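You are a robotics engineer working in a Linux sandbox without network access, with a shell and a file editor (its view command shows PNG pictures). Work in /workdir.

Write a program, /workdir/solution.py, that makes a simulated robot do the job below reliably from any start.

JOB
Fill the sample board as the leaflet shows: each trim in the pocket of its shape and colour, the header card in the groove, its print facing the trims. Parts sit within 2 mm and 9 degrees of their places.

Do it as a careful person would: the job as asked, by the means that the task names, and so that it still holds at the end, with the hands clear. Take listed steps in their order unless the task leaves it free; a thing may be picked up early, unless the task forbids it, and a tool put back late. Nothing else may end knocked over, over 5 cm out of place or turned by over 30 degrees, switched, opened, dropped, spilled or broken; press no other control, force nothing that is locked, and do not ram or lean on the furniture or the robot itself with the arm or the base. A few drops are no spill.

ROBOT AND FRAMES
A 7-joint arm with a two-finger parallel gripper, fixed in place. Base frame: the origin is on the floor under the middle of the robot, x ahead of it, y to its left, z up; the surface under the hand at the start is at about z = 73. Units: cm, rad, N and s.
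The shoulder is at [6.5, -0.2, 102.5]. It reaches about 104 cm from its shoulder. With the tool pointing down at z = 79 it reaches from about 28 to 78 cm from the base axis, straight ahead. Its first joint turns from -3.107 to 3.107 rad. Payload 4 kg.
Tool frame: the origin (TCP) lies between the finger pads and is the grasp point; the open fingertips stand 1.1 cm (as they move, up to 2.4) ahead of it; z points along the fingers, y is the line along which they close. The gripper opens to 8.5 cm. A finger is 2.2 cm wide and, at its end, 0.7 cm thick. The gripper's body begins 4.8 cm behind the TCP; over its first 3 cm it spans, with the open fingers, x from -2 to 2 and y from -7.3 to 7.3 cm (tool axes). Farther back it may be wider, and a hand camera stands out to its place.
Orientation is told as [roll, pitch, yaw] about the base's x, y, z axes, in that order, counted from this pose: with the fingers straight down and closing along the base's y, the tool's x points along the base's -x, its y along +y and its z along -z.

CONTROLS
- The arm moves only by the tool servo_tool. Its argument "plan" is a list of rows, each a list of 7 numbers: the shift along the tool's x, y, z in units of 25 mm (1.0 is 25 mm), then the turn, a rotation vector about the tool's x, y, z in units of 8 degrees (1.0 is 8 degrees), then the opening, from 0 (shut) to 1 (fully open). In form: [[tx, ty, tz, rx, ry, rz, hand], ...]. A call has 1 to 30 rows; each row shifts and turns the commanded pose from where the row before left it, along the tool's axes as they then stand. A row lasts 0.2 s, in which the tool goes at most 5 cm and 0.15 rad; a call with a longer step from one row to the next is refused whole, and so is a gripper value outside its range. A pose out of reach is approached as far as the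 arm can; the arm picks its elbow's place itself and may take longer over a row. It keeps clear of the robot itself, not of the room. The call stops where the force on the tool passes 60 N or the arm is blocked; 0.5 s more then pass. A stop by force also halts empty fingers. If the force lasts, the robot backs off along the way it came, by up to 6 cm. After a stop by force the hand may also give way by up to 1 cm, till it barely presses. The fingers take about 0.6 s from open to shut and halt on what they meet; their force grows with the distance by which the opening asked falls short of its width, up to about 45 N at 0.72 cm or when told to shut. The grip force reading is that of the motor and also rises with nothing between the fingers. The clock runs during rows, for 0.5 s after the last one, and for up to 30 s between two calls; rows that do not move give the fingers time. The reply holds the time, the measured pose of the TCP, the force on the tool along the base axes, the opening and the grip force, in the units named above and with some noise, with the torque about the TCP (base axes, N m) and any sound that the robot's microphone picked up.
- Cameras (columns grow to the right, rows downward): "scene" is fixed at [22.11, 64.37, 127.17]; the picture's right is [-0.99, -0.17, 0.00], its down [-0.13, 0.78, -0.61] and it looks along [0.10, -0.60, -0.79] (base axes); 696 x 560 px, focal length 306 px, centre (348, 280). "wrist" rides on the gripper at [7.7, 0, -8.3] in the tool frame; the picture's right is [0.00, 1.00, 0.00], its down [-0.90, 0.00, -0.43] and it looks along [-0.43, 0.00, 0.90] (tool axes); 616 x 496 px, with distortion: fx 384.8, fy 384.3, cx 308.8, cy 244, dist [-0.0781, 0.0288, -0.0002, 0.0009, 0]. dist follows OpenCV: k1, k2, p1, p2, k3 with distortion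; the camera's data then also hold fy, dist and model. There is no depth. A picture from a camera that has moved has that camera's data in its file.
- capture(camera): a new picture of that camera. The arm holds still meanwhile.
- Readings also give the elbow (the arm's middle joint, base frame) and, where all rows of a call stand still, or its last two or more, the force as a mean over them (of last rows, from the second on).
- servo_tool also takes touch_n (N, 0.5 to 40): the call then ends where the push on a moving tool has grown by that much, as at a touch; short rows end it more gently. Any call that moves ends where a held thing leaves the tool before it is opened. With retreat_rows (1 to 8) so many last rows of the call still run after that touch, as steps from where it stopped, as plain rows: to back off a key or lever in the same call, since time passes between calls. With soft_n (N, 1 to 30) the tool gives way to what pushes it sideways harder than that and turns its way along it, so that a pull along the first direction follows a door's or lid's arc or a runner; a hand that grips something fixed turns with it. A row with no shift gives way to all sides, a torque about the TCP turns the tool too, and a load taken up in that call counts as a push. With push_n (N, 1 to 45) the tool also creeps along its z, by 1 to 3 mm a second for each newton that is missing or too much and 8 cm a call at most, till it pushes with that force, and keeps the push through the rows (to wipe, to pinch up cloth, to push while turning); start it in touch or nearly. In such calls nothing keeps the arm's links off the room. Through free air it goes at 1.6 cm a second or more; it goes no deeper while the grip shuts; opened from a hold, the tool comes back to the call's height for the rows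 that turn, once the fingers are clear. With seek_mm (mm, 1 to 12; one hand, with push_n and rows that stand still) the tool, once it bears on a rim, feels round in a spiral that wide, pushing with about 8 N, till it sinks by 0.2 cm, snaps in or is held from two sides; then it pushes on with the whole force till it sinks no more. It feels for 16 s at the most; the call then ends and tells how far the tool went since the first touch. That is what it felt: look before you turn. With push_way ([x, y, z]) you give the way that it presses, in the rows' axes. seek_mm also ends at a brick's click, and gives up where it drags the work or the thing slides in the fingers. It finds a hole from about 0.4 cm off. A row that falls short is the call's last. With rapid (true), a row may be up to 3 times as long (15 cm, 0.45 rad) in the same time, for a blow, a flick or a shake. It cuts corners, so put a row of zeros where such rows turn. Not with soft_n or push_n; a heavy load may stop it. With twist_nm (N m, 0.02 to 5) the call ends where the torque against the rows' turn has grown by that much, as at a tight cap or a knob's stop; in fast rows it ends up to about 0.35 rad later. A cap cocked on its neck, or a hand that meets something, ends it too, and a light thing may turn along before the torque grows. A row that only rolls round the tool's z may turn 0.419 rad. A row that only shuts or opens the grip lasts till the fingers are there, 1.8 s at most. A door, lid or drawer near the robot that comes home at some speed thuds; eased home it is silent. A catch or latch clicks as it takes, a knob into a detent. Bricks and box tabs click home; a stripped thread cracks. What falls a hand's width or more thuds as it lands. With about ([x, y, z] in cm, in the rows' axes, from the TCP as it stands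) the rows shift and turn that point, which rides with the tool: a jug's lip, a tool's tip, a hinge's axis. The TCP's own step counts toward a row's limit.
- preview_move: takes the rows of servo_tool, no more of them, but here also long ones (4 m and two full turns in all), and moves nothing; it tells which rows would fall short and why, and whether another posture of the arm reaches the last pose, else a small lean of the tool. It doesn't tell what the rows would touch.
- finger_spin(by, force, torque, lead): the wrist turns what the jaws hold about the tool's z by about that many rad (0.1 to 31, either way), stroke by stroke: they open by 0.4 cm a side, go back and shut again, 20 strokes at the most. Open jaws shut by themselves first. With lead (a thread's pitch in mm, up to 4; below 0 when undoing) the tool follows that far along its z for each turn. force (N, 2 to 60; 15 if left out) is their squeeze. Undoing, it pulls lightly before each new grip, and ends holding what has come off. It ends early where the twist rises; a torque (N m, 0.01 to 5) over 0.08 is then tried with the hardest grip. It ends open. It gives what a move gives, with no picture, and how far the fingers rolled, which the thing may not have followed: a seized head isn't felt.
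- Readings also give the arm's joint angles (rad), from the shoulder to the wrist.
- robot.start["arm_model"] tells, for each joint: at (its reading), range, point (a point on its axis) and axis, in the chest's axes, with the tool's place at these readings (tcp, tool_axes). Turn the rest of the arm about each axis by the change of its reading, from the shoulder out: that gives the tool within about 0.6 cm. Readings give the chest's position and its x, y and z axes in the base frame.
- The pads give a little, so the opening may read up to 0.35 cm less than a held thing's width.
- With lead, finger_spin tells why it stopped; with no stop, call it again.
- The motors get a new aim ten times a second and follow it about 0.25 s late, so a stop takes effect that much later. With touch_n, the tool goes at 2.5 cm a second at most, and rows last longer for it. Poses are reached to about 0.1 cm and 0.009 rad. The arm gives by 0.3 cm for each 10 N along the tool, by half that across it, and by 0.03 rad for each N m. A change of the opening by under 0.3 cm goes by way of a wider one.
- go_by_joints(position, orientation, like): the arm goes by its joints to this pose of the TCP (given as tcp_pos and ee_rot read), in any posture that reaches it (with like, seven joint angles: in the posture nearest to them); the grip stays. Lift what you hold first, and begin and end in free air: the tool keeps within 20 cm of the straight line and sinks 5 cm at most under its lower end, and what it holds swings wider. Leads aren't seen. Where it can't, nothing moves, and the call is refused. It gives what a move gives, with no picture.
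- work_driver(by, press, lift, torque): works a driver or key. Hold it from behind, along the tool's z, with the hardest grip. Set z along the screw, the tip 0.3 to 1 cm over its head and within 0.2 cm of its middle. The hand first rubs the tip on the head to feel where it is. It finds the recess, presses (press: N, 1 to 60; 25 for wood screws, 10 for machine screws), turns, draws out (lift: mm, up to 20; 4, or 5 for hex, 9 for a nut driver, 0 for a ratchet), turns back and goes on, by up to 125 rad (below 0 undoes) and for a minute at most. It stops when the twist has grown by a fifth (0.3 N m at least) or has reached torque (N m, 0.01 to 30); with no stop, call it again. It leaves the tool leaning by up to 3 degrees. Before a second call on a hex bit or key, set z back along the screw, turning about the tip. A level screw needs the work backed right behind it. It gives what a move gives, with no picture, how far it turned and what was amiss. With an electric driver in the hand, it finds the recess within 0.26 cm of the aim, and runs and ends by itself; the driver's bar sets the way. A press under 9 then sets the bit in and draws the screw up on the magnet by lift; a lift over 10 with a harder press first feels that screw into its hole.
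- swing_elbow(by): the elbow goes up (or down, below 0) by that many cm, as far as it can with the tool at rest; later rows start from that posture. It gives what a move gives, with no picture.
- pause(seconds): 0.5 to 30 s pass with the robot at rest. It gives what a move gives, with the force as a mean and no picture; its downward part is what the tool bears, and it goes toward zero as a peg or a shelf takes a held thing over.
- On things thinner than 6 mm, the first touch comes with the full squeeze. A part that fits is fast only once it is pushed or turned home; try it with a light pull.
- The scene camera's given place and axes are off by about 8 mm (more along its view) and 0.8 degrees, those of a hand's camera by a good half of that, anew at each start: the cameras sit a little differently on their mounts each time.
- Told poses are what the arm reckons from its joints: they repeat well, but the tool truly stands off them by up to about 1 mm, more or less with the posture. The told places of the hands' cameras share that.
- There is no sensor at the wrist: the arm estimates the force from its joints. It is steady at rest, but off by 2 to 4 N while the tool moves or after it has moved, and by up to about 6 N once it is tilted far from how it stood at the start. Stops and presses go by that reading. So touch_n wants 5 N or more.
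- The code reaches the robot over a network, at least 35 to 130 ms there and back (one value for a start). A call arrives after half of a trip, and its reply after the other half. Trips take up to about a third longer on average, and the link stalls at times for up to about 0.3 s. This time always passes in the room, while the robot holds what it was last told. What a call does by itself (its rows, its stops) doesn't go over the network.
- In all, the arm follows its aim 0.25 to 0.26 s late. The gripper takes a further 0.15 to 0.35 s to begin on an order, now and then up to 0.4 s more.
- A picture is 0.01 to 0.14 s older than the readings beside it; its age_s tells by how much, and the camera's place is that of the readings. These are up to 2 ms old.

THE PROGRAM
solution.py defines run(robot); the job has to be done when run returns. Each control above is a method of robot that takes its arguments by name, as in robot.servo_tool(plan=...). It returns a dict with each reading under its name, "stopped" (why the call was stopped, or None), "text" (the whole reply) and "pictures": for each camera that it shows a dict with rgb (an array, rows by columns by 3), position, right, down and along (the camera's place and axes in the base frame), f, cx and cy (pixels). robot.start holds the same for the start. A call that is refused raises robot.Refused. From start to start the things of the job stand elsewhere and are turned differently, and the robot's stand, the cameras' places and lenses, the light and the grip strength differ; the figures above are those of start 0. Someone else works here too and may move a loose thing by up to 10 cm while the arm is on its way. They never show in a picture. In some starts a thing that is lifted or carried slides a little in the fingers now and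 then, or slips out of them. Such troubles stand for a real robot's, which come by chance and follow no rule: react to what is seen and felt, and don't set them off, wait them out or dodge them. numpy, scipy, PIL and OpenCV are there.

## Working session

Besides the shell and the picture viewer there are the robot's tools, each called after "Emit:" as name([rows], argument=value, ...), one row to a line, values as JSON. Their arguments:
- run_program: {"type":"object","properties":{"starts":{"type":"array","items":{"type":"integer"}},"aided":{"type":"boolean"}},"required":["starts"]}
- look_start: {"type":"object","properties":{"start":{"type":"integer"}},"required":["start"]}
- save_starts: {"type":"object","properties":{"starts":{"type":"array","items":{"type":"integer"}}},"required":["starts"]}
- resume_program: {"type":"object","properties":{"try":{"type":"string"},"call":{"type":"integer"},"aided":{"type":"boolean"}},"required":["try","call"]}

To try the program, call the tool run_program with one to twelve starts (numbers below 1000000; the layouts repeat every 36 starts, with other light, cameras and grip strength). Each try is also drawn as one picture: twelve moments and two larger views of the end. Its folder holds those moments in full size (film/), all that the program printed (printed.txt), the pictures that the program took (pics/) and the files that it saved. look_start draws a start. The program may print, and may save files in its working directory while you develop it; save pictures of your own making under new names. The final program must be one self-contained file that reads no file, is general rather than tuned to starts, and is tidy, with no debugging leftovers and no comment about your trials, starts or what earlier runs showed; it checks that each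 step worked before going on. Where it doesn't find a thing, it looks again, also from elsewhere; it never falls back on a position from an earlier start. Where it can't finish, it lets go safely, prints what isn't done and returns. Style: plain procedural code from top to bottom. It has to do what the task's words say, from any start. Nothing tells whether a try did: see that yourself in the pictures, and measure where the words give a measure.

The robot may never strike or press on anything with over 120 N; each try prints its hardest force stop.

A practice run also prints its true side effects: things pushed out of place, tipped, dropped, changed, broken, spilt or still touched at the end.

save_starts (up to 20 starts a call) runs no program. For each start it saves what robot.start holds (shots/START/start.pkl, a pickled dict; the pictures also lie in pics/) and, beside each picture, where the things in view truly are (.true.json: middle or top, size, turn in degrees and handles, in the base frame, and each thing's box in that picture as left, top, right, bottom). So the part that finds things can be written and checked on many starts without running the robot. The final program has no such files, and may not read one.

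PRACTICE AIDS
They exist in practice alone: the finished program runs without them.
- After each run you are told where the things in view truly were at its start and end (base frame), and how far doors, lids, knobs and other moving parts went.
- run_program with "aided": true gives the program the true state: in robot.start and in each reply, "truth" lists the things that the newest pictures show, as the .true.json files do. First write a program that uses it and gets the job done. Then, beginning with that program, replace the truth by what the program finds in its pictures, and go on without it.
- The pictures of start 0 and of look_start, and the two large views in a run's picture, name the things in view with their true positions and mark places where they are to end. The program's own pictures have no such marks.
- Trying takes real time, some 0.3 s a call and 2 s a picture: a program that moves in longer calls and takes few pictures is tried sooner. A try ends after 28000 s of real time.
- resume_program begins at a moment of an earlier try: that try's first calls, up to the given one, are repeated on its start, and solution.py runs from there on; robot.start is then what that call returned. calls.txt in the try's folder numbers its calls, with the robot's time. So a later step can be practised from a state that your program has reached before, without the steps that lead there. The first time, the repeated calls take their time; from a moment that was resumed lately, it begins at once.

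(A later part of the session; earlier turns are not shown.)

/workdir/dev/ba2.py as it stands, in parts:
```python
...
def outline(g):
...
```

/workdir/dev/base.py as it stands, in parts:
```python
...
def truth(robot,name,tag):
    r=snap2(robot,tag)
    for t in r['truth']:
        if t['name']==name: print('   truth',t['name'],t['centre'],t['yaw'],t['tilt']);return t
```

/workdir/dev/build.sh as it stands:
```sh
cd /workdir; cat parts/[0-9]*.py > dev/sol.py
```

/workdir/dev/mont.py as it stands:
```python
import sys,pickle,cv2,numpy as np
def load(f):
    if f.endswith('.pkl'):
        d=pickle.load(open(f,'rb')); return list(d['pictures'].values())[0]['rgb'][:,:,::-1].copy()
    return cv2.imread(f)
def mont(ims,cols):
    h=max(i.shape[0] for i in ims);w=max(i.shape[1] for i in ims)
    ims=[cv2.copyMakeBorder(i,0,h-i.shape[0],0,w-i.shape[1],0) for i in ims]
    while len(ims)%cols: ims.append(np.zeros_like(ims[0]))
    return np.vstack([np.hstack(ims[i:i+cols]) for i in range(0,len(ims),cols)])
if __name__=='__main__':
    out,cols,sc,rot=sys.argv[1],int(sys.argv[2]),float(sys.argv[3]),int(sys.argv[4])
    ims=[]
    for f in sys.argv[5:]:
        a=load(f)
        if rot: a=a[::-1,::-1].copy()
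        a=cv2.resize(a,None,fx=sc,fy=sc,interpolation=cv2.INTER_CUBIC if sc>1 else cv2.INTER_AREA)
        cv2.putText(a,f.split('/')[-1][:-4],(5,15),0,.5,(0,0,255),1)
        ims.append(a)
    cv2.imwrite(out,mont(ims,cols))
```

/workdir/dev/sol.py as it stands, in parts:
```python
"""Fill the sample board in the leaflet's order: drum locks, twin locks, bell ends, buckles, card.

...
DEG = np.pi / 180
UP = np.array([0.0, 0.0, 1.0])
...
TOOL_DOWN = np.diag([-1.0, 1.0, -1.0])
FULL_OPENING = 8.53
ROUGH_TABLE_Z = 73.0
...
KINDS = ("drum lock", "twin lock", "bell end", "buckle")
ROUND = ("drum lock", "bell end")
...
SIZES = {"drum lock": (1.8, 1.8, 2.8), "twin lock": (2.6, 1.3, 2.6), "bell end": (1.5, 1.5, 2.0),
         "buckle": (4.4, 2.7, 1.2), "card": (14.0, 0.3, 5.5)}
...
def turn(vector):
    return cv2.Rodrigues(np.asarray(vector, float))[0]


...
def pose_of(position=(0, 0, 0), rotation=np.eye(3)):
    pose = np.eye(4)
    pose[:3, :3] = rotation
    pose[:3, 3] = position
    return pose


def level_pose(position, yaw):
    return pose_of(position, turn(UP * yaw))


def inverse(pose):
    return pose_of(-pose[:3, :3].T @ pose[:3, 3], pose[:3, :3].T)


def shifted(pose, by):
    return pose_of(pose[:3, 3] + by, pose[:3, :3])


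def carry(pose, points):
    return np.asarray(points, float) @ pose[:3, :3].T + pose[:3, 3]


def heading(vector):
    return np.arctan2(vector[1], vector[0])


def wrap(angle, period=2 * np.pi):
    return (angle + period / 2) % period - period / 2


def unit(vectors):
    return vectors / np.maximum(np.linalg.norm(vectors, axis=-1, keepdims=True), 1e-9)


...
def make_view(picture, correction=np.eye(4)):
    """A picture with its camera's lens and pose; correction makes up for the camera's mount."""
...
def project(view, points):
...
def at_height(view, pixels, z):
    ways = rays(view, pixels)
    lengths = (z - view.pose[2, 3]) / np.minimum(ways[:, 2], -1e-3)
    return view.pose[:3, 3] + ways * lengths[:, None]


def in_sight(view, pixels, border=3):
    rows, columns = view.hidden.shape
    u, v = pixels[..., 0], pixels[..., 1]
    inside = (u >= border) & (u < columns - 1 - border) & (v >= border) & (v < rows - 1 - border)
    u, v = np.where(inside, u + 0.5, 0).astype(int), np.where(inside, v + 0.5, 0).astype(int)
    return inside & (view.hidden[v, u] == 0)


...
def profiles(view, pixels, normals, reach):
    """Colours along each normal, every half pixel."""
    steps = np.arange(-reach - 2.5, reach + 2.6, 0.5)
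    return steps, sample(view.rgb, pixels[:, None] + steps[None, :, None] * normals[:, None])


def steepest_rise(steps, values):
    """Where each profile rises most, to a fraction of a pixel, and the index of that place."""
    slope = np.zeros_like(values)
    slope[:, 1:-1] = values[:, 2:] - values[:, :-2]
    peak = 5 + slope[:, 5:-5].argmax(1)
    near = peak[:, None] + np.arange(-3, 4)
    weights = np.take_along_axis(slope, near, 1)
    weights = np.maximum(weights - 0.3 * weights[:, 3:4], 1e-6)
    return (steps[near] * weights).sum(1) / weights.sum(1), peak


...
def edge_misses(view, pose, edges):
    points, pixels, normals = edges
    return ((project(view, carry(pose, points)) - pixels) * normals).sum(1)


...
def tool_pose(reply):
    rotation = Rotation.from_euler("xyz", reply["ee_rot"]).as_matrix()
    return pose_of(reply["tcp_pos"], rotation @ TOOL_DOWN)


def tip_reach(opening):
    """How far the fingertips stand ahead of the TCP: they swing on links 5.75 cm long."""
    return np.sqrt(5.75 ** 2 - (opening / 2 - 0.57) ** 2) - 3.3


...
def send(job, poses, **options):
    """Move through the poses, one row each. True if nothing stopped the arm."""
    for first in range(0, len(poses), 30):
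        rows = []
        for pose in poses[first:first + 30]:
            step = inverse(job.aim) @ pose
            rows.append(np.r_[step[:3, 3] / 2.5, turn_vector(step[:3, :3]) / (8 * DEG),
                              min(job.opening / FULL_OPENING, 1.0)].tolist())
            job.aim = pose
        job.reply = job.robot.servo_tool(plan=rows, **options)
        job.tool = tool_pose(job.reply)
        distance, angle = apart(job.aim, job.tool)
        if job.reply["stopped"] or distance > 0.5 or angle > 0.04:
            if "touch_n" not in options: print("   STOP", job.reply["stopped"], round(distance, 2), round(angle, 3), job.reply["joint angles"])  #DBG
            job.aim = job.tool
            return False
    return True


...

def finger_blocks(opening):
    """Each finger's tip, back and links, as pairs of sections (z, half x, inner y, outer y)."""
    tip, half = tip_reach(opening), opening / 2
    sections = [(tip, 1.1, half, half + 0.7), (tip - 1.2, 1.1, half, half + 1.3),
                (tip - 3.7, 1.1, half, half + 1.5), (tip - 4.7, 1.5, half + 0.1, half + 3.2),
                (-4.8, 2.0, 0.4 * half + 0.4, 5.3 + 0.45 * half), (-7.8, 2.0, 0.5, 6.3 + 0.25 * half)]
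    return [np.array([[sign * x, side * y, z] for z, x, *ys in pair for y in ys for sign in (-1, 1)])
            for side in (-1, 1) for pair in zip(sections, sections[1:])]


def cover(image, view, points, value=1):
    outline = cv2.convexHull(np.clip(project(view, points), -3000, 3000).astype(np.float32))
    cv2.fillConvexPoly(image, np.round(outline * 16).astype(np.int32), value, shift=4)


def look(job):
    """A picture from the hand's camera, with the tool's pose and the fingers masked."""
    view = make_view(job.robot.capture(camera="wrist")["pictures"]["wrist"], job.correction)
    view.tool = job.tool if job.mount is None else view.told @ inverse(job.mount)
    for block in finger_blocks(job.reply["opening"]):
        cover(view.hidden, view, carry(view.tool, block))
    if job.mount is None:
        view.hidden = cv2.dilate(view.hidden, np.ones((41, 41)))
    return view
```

```bash
cd /workdir; cat > parts/30_trims.py <<'EOF'
# ---------------------------------------------------------------- seeing the trims

def lathe(*profile):
    angles = np.arange(28) * np.pi / 14
    return np.array([[r * np.cos(a), r * np.sin(a), z] for r, z in profile for a in angles])


def block(length, width, low, high, bevel=0.0):
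    corners = [[sx * (length / 2 - cut[0]), sy * (width / 2 - cut[1]), z]
               for cut in (1 - np.eye(3)) * bevel for sx in (-1, 1) for sy in (-1, 1)
               for z in (low + cut[2], high - cut[2])]
    return np.unique(corners, axis=0)


# Each shape as convex pieces.
SHAPES = {
    "drum lock": [lathe((0.84, 0), (0.9, 0.06), (0.9, 1.92), (0.82, 2.0)),
                  lathe((0.62, 1.9), (0.62, 2.72), (0.54, 2.8))],
    "twin lock": [block(2.6, 1.3, 0, 1.9, 0.09), block(2.0, 0.9, 1.7, 2.6, 0.09)],
    "bell end": [lathe((0.7, 0), (0.75, 0.05), (0.75, 0.2), (0.64, 1.4), (0.42, 2.0))],
    "buckle": [block(4.4, 2.7, 0, 1.2)],
    "card": [block(14.0, 0.3, 0, 5.5)]}

# Each colour's hue and its tolerance in degrees, and its least saturation.
HUES = {"red": (0, 12, 0.36), "yellow": (48, 11, 0.42), "green": (130, 25, 0.28),
        "blue": (228, 12, 0.36)}

# The ways a trim can rest: the turn from upright, and the yaw after which its outline repeats.
ROUND_RESTS = (((0, 0, 0), 1), ((90, 0, 0), 360), ((180, 0, 0), 1))
RESTS = {"drum lock": ROUND_RESTS, "bell end": ROUND_RESTS,
         "twin lock": (((0, 0, 0), 180), ((90, 0, 0), 360), ((0, 90, 0), 360), ((180, 0, 0), 180)),
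         "buckle": (((0, 0, 0), 180), ((90, 0, 0), 180), ((0, 90, 0), 180))}
ATTITUDES = {kind: np.array([turn(UP * yaw * DEG) @ turn(np.array(tilt) * DEG)
                             for tilt, period in RESTS[kind] for yaw in range(0, period, 6)])
             for kind in KINDS}
COMPASS = np.array([[np.cos(a), np.sin(a)] for a in np.arange(24) * np.pi / 12])


def middle_of(kind, pose):
    return carry(pose, UP * SIZES[kind][2] / 2)


def has_colour(rgb, colour):
    hsv = cv2.cvtColor(np.ascontiguousarray(rgb, np.float32), cv2.COLOR_RGB2HSV)
    hue, tolerance, saturation = HUES[colour]
    return ((abs(wrap(hsv[..., 0] - hue, 360)) < tolerance) & (hsv[..., 1] > saturation)
            & (hsv[..., 1] * hsv[..., 2] > 13))


def colour_patches(view, colour, ignored):
    """Outlines of the patches of a colour that are wholly in sight."""
    mask = has_colour(cv2.GaussianBlur(view.rgb, (0, 0), 0.7), colour) & (ignored == 0)
    mask = cv2.morphologyEx(mask.astype(np.uint8), cv2.MORPH_CLOSE, np.ones((3, 3)))
    mask = cv2.morphologyEx(mask, cv2.MORPH_OPEN, np.ones((3, 3)))
    outlines = cv2.findContours(mask, cv2.RETR_EXTERNAL, cv2.CHAIN_APPROX_NONE)[0]
    return [outline[:, 0].astype(float) for outline in outlines
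            if cv2.contourArea(outline) > 60 and in_sight(view, outline[:, 0]).all()]


def match_patch(view, outline, floor_z):
    """For each kind: how far each resting attitude's outline misses a patch, and where it lies."""
    extent = (outline @ COMPASS.T).max(0)
    spot = at_height(view, [COMPASS.T @ extent / 12], floor_z + 1.0)[0]
    pixel = project(view, spot)
    slope = (project(view, spot + 0.1 * np.eye(3)[:2]) - pixel) * 10
    ray = spot - view.pose[:3, 3]
    matches = {}
    for kind in KINDS:
        corners = (np.vstack(SHAPES[kind]) - UP * SIZES[kind][2] / 2) @ ATTITUDES[kind].swapaxes(1, 2)
        middles = spot + np.outer(-corners[..., 2].min(1) - 1.0, ray / ray[2])
        misses = extent - (project(view, corners + middles[:, None]) @ COMPASS.T).max(1)
        shifts = misses @ COMPASS / 12
        misses -= shifts @ COMPASS.T
        misses -= np.clip(misses.mean(1, keepdims=True), -0.4, 0.4)
        middles[:, :2] += shifts @ np.linalg.inv(slope)
        scale = 0.35 + 0.02 * np.linalg.norm(slope, 2)
        matches[kind] = np.sqrt((misses ** 2).mean(1)) / scale, middles
    return matches


def silhouette(view, pose, pieces, spacing):
    """Points of a shape on its outline in a view, their pixels and the outward normals."""
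    flats = [project(view, carry(pose, piece)).astype(np.float32) for piece in pieces]
    hulls = [cv2.convexHull(flat, returnPoints=False)[:, 0] for flat in flats]
    found = []
    for index, (piece, flat, hull) in enumerate(zip(pieces, flats, hulls)):
        sides = np.roll(flat[hull], -1, 0) - flat[hull]
        ends = np.r_[0, np.cumsum(np.linalg.norm(sides, axis=1))]
        stations = np.arange(spacing / 2, ends[-1], spacing)
        side = np.searchsorted(ends, stations) - 1
        share = ((stations - ends[side]) / np.diff(ends)[side])[:, None]
        points = piece[hull[side]] * (1 - share) + piece[np.roll(hull, -1)[side]] * share
        rows = np.c_[points, project(view, carry(pose, points)), unit(sides[side, ::-1] * [1, -1])]
        for other in set(range(len(pieces))) - {index}:
            polygon = flats[other][hulls[other]]
            rows = rows[[cv2.pointPolygonTest(polygon, tuple(row[3:5]), True) < -1 for row in rows]]
        found.append(rows)
    return np.split(np.vstack(found), [3, 5], axis=1)


def behind_fingers(view, points):
    """Which points the fingers hide from the camera."""
    points = carry(inverse(view.tool), points)
    eye = carry(inverse(view.tool), view.pose[:3, 3])
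    x, y, z = (points + np.linspace(0, 0.8, 60)[:, None, None] * (eye - points)).T
    levels, width, inner, outer = finger_sections(view.opening)[::-1].T
    return ((z < levels[-1]) & (abs(x) < np.interp(z, levels, width))
            & (abs(y) > np.interp(z, levels, inner) + 0.04)
            & (abs(y) < np.interp(z, levels, outer))).any(1)


def trim_edges(view, pose, pieces, colour, reach):
    """The outline points of a trim that show in a view: shape points, pixels and normals."""
    points, pixels, normals = silhouette(view, pose, pieces, 2.0)
    if not len(points):
        return points, pixels, normals
    steps, colours = profiles(view, pixels, normals, reach)
    own = has_colour(colours, colour)
    tint = cv2.cvtColor(np.float32([[[HUES[colour][0], 0.8, 1]]]), cv2.COLOR_HSV2RGB)[0]
    ground = unit((colours * (~own * (steps > -1))[..., None]).sum(1) + 10)
    contrast = tint - ground * (ground * tint).sum(1, keepdims=True)
    offsets, peak = steepest_rise(steps, -(colours * contrast[:, None]).sum(2),
                                  np.roll(own, 3, 1) & ~np.roll(own, -5, 1))
    index = np.arange(len(points))
    good = own[index, peak - 3] & ~own[index, peak + 5] & ~behind_fingers(view, carry(pose, points))
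    good &= (pixels > reach).all(1) & (pixels < np.array(view.hidden.shape[::-1]) - reach).all(1)
    return points[good], (pixels + normals * offsets[:, None])[good], normals[good]


def fit_trim(views, pose, pieces, colour, slack, axes=np.eye(3), reaches=(6, 3, 2)):
    """A trim's pose refined on its outline, and the share of that outline that then agrees.

    slack tells how far it is expected to be off: along the axes, then about them.
    """
    start, change = pose, np.zeros(7)

    def moved(x):
        x = x[:6] * slack
        return pose_of(start[:3, 3] + axes @ x[:3], turn(axes @ x[3:]) @ start[:3, :3])

    def misses(x):
        return 0.3 * x[6] + np.concatenate([edge_misses(view, moved(x), seen)
                                            for view, seen in zip(views, edges)])

    for reach in reaches:
        edges = [trim_edges(view, pose, pieces, colour, reach) for view in views]
        if sum(len(seen[0]) for seen in edges) < 12:
            return start, 0.0
        for spread in (reach, reach / 2, reach / 3):
            now = misses(change)
            slopes = np.array([misses(change + 0.01 * way) - now for way in np.eye(7)]) * 100
            weighted = slopes / (1 + (now / spread) ** 2)
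            change = change - np.linalg.solve(weighted @ slopes.T + np.eye(7), weighted @ now + change)
        pose = moved(change)
    expected = sum((~behind_fingers(view, carry(pose, silhouette(view, pose, pieces, 2.0)[0]))).sum()
                   for view in views)
    return pose, (abs(misses(change)) < 1.0).sum() / max(expected, 20)


EOF
python3 - <<'EOF'
import re
def sub(f,a,b):
    s=open(f).read();assert a in s,a;open(f,'w').write(s.replace(a,b))
sub('parts/10_camera.py','def steepest_rise(steps, values):','def steepest_rise(steps, values, allowed=True):')
sub('parts/10_camera.py','peak = 5 + slope[:, 5:-5].argmax(1)','peak = 5 + (slope * allowed)[:, 5:-5].argmax(1)')
s=open('parts/50_arm.py').read();i=s.index('def finger_blocks');j=s.index('def cover');k=s.index('def look')
s=s[:i]+'''def finger_sections(opening):
    """A finger with its links, from the tip back, as rows of z, half x, inner y and outer y."""
    tip, half = tip_reach(opening), opening / 2
    return np.array([(tip, 1.1, half, half + 0.7), (tip - 1.2, 1.1, half, half + 1.3),
                     (tip - 3.7, 1.1, half, half + 1.5), (tip - 4.7, 1.5, half + 0.1, half + 3.2),
                     (-4.8, 2.0, 0.4 * half + 0.4, 5.3 + 0.45 * half),
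                     (-7.8, 2.0, 0.5, 6.3 + 0.25 * half)])


'''+s[j:k]+'''def look(job):
    """A picture from the hand's camera, with the tool's pose and the fingers masked."""
    view = make_view(job.robot.capture(camera="wrist")["pictures"]["wrist"], job.correction)
    view.tool = view.told @ inverse(CAMERA_MOUNT)
    view.opening = job.reply["opening"]
    mask_fingers(view)
    gap = 0.3 * (view.tool[:3, 3] - job.tool[:3, 3])
    job.offset = job.offset + gap
    job.aim, job.tool = shifted(job.aim, gap), shifted(job.tool, gap)
    return view


def mask_fingers(view):
    sections = finger_sections(view.opening)
    view.hidden[:] = 0
    for side in (-1, 1):
        for pair in zip(sections, sections[1:]):
            corners = [[sign * x, side * y, z] for z, x, *ys in pair for y in ys for sign in (-1, 1)]
            cover(view.hidden, view, carry(view.tool, corners))
    view.hidden = cv2.dilate(view.hidden, np.ones((5, 5)))


'''
s=s.replace('job.tool = tool_pose(job.reply)','job.tool = shifted(tool_pose(job.reply), job.offset)')
open('parts/50_arm.py','w').write(s)
sub('parts/00_head.py','FULL_OPENING = 8.53','''CAMERA_MOUNT = np.array([[0, -0.90269, -0.43029, 7.7], [1, 0, 0, 0],
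                         [0, -0.43029, 0.90269, -8.3], [0, 0, 0, 1]])
FULL_OPENING = 8.53''')
EOF
sh dev/build.sh; cat > dev/t_shape.py <<'EOF'
from sol import *
import pickle,time
from mont import mont
np.set_printoptions(suppress=True,precision=3,linewidth=200)
e,b,B=pickle.load(open('/workdir/dev/cal3b.pkl','rb'));corr=pose_of(e[:3],turn(e[3:]))
def ldv(f):
    d=pickle.load(open(f,'rb'));v=make_view(d['pictures']['wrist'],corr);v.tool=v.told@inverse(CAMERA_MOUNT);v.opening=d['opening'];mask_fingers(v);v.truth={t['name']:t for t in d['truth']};return v
def crop(v,pose,pieces,colour,k=4,h=55):
    c=project(v,carry(pose,np.vstack(pieces).mean(0))).round()
    M=np.array([[k,0,k*(h-c[0])],[0,k,k*(h-c[1])]],float);im=cv2.warpAffine(v.rgb.clip(0,255).astype(np.uint8)[:,:,::-1],M,(int(2*h*k),int(2*h*k)),flags=cv2.INTER_CUBIC)
    for p in silhouette(v,pose,pieces,2)[1]: cv2.circle(im,tuple((M@[*p,1]).round().astype(int)),1,(255,255,255),-1)
    for p in trim_edges(v,pose,pieces,colour,2)[1]: cv2.circle(im,tuple((M@[*p,1]).round().astype(int)),1,(255,0,255),-1)
    return im
M={'dr':('yellow drum lock',lambda p:[lathe((.9-p[0],0),(.9,p[0]),(.9,p[1]-p[2]),(.9-p[2],p[1])),lathe((p[3],1.9),(p[3],2.8-p[4]),(p[3]-p[4],2.8))],[.06,2,.08,.62,.08]),
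'tw':('red twin lock',lambda p:[block(2.6,1.3,0,p[0],p[1]),block(p[2],p[3],1.7,2.6,p[4])],[1.9,.09,2,.9,.09]),
'be':('yellow bell end',lambda p:[lathe((.75-p[0],0),(.75,p[0]),(p[1],.5),(p[2],1),(p[3],1.5),(p[4],1.8),(p[5],2))],[.05,.72,.68,.61,.5,.42]),
'bu':('yellow buckle',lambda p:[block(p[0],p[1],0,p[2])],[4.4,2.7,1.2])}
if __name__=='__main__':
  ims=[]
  for tag,(name,fn,p) in M.items():
    V=[ldv(f'/workdir/runs/004_start3/{tag}{k}.pkl') for k in range(1,7)];t=V[0].truth[name];col,kind=name.split(' ',1)
    P=level_pose(t['centre'][:2]+t['foot_top_z'][:1],t['yaw']*DEG);p=np.array(p,float);p0=p.copy()
    t0=time.time();P,q=fit_trim(V,P,fn(p),col,[1,1,1,0,0,.1*(kind not in ROUND)]);print(name,t['centre'],t['yaw'],P[:3,3],heading(P[:,0])/DEG,q,time.time()-t0)
    for it in range(3):
        PP=[fit_trim([v],P,fn(p),col,[1,1,0,0,0,.1*(kind not in ROUND)])[0] for v in V]
        E=[trim_edges(v,Q,fn(p),col,2)[1] for v,Q in zip(V,PP)]
        def res(x):
            r=[]
            for v,Q,ee in zip(V,PP,E):
                H=[cv2.convexHull(project(v,carry(Q,pc)).astype(np.float32)) for pc in fn(x[1:])]
                r+=[max(cv2.pointPolygonTest(h,tuple(u),True) for h in H)+x[0] for u in ee]
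            return np.r_[r,(x[1:]-p0)*3,x[0]*3]
        s=least_squares(res,np.r_[0.1,p],diff_step=.02,loss='soft_l1',f_scale=.4);p=s.x[1:]
    print('  ',s.x,np.median(abs(s.fun)),[round(fit_trim([v],P,fn(p),col,[1,1,0,0,0,.1])[1],2) for v in V]);print((np.array(PP)[:,:2,3]-P[:2,3]).T)
    ims+=[crop(V[i],PP[i],fn(p),col,*((4,55) if tag!='bu' else (2.75,80))) for i in (1,3)]
  cv2.imwrite('/workdir/v/a.png',mont(ims,4))
EOF
python3 dev/t_shape.py
```

```text
yellow drum lock [31.3, 20.0, 74.4] -72.0 [31.365 20.113 72.937] -72.0 0.9032258064516129 0.09759712219238281
   [-0.44   0.06   2.023  0.079  0.617  0.089] 0.13870392557653854 [np.float64(1.0), np.float64(0.98), np.float64(0.96), np.float64(0.99), np.float64(1.0), np.float64(0.84)]
[[ 0.026  0.003 -0.001 -0.007  0.014  0.008]
 [ 0.029  0.003 -0.029  0.024 -0.038 -0.016]]
red twin lock [28.1, 13.8, 74.3] -2.0 [28.096 13.975 72.936] -2.385341982000415 0.8490878938640133 0.0975348949432373
   [-0.363  1.927  0.15   1.962  0.812  0.104] 0.15368537250930095 [np.float64(1.0), np.float64(1.0), np.float64(0.99), np.float64(1.0), np.float64(1.0), np.float64(1.0)]
[[ 0.028 -0.02  -0.01   0.005  0.034  0.003]
 [ 0.03  -0.022 -0.018  0.006 -0.022 -0.021]]
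yellow bell end [47.3, 12.8, 74.4] -18.0 [47.36  12.869 73.366] -18.0 0.7369791666666666 0.05436396598815918
   [-0.548 -0.006  0.72   0.771  0.677  0.544  0.422] 0.17925654908608302 [np.float64(1.0), np.float64(0.95), np.float64(1.0), np.float64(1.0), np.float64(0.98), np.float64(0.96)]
[[-0.008  0.021  0.012  0.002  0.016 -0.02 ]
 [ 0.026 -0.007 -0.025  0.042 -0.067  0.015]]
yellow buckle [30.0, 4.7, 73.6] 7.0 [30.084  4.851 72.879] 7.506738359224448 0.6954022988505747 0.04886460304260254
   [-0.454  4.417  2.726  1.155] 0.20265734648796258 [np.float64(0.99), np.float64(0.98), np.float64(0.99), np.float64(1.0), np.float64(0.99), np.float64(0.99)]
[[ 0.058  0.056 -0.007 -0.02  -0.005 -0.054]
 [ 0.058 -0.015  0.006  0.004 -0.051 -0.047]]
```

View /workdir/v/a.png

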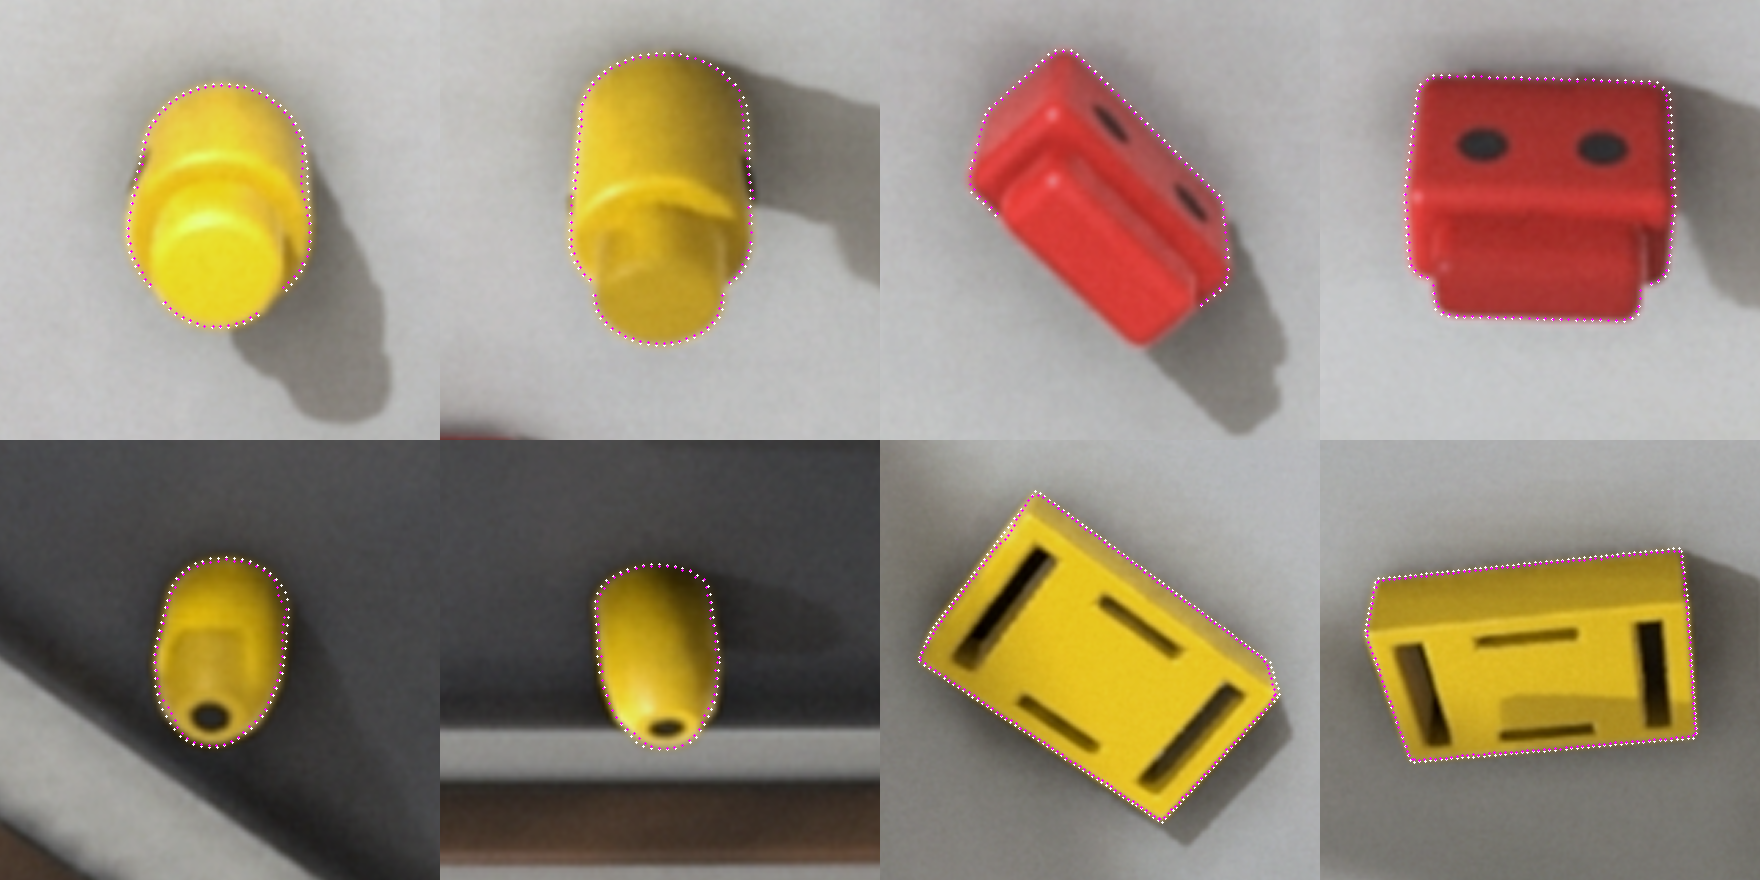

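```bash
cd /workdir && ls -la . parts dev && cat parts/00_head.py parts/10_camera.py
```

```text
.:
total 60
drwxr-xr-x  9 agent agent  4096 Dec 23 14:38 .
drwxr-xr-x 22 root  root   4096 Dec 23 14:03 ..
drwxr-xr-x  2 agent agent  4096 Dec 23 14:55 dev
drwxr-xr-x  2 agent agent  4096 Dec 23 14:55 parts
drwxr-xr-x  2 agent agent  4096 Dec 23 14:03 pics
drwxr-xr-x 11 agent agent  4096 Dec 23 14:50 runs
drwxr-xr-x 26 agent agent  4096 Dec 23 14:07 shots
-rw-r--r--  1 agent agent 21058 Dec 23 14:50 solution.py
drwxr-xr-x  3 agent agent  4096 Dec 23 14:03 start0
drwxr-xr-x  2 agent agent  4096 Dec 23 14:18 v

dev:
total 302776
drwxr-xr-x 2 agent agent     4096 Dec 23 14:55 .
drwxr-xr-x 9 agent agent     4096 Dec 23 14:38 ..
-rw-r--r-- 1 agent agent     1464 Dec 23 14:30 ba.py
-rw-r--r-- 1 agent agent     2948 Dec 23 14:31 ba2.py
-rw-r--r-- 1 agent agent     1739 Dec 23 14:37 ba3.py
-rw-r--r-- 1 agent agent     2599 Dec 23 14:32 base.py
-rw-r--r-- 1 agent agent    15515 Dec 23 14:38 boards.pkl
-rw-r--r-- 1 agent agent       46 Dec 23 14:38 build.sh
-rw-r--r-- 1 agent agent      410 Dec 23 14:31 cal3.pkl
-rw-r--r-- 1 agent agent     1668 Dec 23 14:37 cal3b.pkl
-rw-r--r-- 1 agent agent      932 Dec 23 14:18 mont.py
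-rw-r--r-- 1 agent agent    26130 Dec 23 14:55 sol.py
-rw-r--r-- 1 agent agent     2455 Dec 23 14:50 survey_test.py
-rw-r--r-- 1 agent agent 51649119 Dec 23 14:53 sv13.pkl
-rw-r--r-- 1 agent agent 51649833 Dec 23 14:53 sv14.pkl
-rw-r--r-- 1 agent agent 51649119 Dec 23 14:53 sv17.pkl
-rw-r--r-- 1 agent agent 51649295 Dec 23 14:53 sv22.pkl
-rw-r--r-- 1 agent agent 51649642 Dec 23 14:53 sv7.pkl
-rw-r--r-- 1 agent agent 51649295 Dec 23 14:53 sv9.pkl
-rw-r--r-- 1 agent agent     1050 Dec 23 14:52 t_fix.py
-rw-r--r-- 1 agent agent     1848 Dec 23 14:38 t_lay.py
-rw-r--r-- 1 agent agent      718 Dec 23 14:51 t_mount.py
-rw-r--r-- 1 agent agent     2758 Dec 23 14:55 t_shape.py
-rw-r--r-- 1 agent agent      647 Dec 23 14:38 t_spot.py
-rw-r--r-- 1 agent agent     2763 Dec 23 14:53 t_tri.py
-rw-r--r-- 1 agent agent      973 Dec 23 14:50 tail.py

parts:
total 40
drwxr-xr-x 2 agent agent 4096 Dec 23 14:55 .
drwxr-xr-x 9 agent agent 4096 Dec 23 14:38 ..
-rw-r--r-- 1 agent agent 2754 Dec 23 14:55 00_head.py
-rw-r--r-- 1 agent agent 3368 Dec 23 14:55 10_camera.py
-rw-r--r-- 1 agent agent 5744 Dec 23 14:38 20_board.py
-rw-r--r-- 1 agent agent 8072 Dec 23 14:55 30_trims.py
-rw-r--r-- 1 agent agent 6192 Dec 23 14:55 50_arm.py
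"""Fill the sample board in the leaflet's order: drum locks, twin locks, bell ends, buckles, card.

Lengths are in cm and angles in rad. A pose is a 4 x 4 matrix. The board's frame lies in the
middle of its face, x along the rows and y toward the groove. A part's frame lies in the middle
of its foot, z toward its top.
"""
from types import SimpleNamespace

import cv2
import numpy as np
from scipy.ndimage import map_coordinates
from scipy.optimize import least_squares
from scipy.spatial.transform import Rotation

DEG = np.pi / 180
UP = np.array([0.0, 0.0, 1.0])

# The robot.
TOOL_DOWN = np.diag([-1.0, 1.0, -1.0])
CAMERA_MOUNT = np.array([[0, -0.90269, -0.43029, 7.7], [1, 0, 0, 0],
                         [0, -0.43029, 0.90269, -8.3], [0, 0, 0, 1]])
FULL_OPENING = 8.53
ROUGH_TABLE_Z = 73.0

# The board: each kind's row, and the length and width of its pockets.
COLOURS = ("red", "yellow", "green", "blue")
KINDS = ("drum lock", "twin lock", "bell end", "buckle")
ROUND = ("drum lock", "bell end")
COLUMN_X = (-8.1, -2.7, 2.7, 8.1)
POCKETS = {"drum lock": (5.0, 1.9, 1.9), "twin lock": (1.5, 2.7, 1.4),
           "bell end": (-2.0, 1.6, 1.6), "buckle": (-6.0, 4.5, 2.8)}
STRIPE = (-8.4, 4.0, 0.8)
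FACE_HEIGHT = 1.8
POCKET_DEPTH = 0.4
GROOVE_Y = 8.4
GROOVE_RIM = 0.4
TRAY_FLOOR = 0.4

# The parts.
SIZES = {"drum lock": (1.8, 1.8, 2.8), "twin lock": (2.6, 1.3, 2.6), "bell end": (1.5, 1.5, 2.0),
         "buckle": (4.4, 2.7, 1.2), "card": (14.0, 0.3, 5.5)}


# ---------------------------------------------------------------- geometry

def turn(vector):
    return cv2.Rodrigues(np.asarray(vector, float))[0]


def turn_vector(rotation):
    return Rotation.from_matrix(rotation).as_rotvec()


def pose_of(position=(0, 0, 0), rotation=np.eye(3)):
    pose = np.eye(4)
    pose[:3, :3] = rotation
    pose[:3, 3] = position
    return pose


def level_pose(position, yaw):
    return pose_of(position, turn(UP * yaw))


def inverse(pose):
    return pose_of(-pose[:3, :3].T @ pose[:3, 3], pose[:3, :3].T)


def shifted(pose, by):
    return pose_of(pose[:3, 3] + by, pose[:3, :3])


def carry(pose, points):
    return np.asarray(points, float) @ pose[:3, :3].T + pose[:3, 3]


def heading(vector):
    return np.arctan2(vector[1], vector[0])


def wrap(angle, period=2 * np.pi):
    return (angle + period / 2) % period - period / 2


def unit(vectors):
    return vectors / np.maximum(np.linalg.norm(vectors, axis=-1, keepdims=True), 1e-9)


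def apart(a, b):
    """Distance and angle between two poses."""
    return (np.linalg.norm(a[:3, 3] - b[:3, 3]),
            np.linalg.norm(turn_vector(a[:3, :3].T @ b[:3, :3])))


def grid(xs, ys, z=0.0):
    x, y = np.meshgrid(xs, ys)
    return np.stack([x, y, np.full(x.shape, float(z))], -1)


# ---------------------------------------------------------------- cameras

def make_view(picture, correction=np.eye(4)):
    """A picture with its camera's lens and pose; correction makes up for the camera's mount."""
    axes = np.array([picture["right"], picture["down"], picture["along"]], float).T
    told = pose_of(picture["position"], Rotation.from_matrix(axes).as_matrix())
    rgb = np.asarray(picture["rgb"]).astype(np.float32)
    return SimpleNamespace(
        rgb=balanced(rgb), told=told, pose=told @ correction,
        focal=np.array([picture["f"], picture.get("fy", picture["f"])], float),
        centre=np.array([picture["cx"], picture["cy"]], float),
        dist=np.array(picture.get("dist", np.zeros(5)), float),
        hidden=np.zeros(rgb.shape[:2], np.uint8))


def balanced(rgb):
    """The picture without its colour cast, judged from its pale parts."""
    pixels = rgb[::4, ::4].reshape(-1, 3)
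    high, low = pixels.max(1), pixels.min(1)
    pale = pixels[(high > 50) & (high < 250) & (low > 0.62 * high)]
    if len(pale) < 200:
        return rgb
    return rgb / np.median(pale / pale.mean(1, keepdims=True), axis=0)


def project(view, points):
    local = (points - view.pose[:3, 3]) @ view.pose[:3, :3]
    depth = np.maximum(local[..., 2], 0.1)
    x, y = local[..., 0] / depth, local[..., 1] / depth
    k1, k2, p1, p2, k3 = view.dist
    r2 = np.minimum(x * x + y * y, 2.0)
    gain = 1 + r2 * (k1 + r2 * (k2 + r2 * k3)) + 2 * np.clip(p1 * y + p2 * x, -0.1, 0.1)
    return np.stack([x * gain + p2 * r2, y * gain + p1 * r2], -1) * view.focal + view.centre


def rays(view, pixels):
    flat = ((np.asarray(pixels, float) - view.centre) / view.focal).reshape(-1, 1, 2)
    flat = cv2.undistortPoints(flat, np.eye(3), view.dist).reshape(-1, 2)
    return np.c_[flat, np.ones(len(flat))] @ view.pose[:3, :3].T


def at_height(view, pixels, z):
    ways = rays(view, pixels)
    lengths = (z - view.pose[2, 3]) / np.minimum(ways[:, 2], -1e-3)
    return view.pose[:3, 3] + ways * lengths[:, None]


def in_sight(view, pixels, border=3):
    rows, columns = view.hidden.shape
    u, v = pixels[..., 0], pixels[..., 1]
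    inside = (u >= border) & (u < columns - 1 - border) & (v >= border) & (v < rows - 1 - border)
    u, v = np.where(inside, u + 0.5, 0).astype(int), np.where(inside, v + 0.5, 0).astype(int)
    return inside & (view.hidden[v, u] == 0)


def sample(image, pixels):
    pixels = np.clip(pixels, -10, 4000).astype(np.float32)
    return cv2.remap(image, pixels[..., 0], pixels[..., 1], cv2.INTER_LINEAR,
                     borderMode=cv2.BORDER_REPLICATE)


def profiles(view, pixels, normals, reach):
    """Colours along each normal, every half pixel."""
    steps = np.arange(-reach - 2.5, reach + 2.6, 0.5)
    return steps, sample(view.rgb, pixels[:, None] + steps[None, :, None] * normals[:, None])


def steepest_rise(steps, values, allowed=True):
    """Where each profile rises most, to a fraction of a pixel, and the index of that place."""
    slope = np.zeros_like(values)
    slope[:, 1:-1] = values[:, 2:] - values[:, :-2]
    peak = 5 + (slope * allowed)[:, 5:-5].argmax(1)
    near = peak[:, None] + np.arange(-3, 4)
    weights = np.take_along_axis(slope, near, 1)
    weights = np.maximum(weights - 0.3 * weights[:, 3:4], 1e-6)
    return (steps[near] * weights).sum(1) / weights.sum(1), peak
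```

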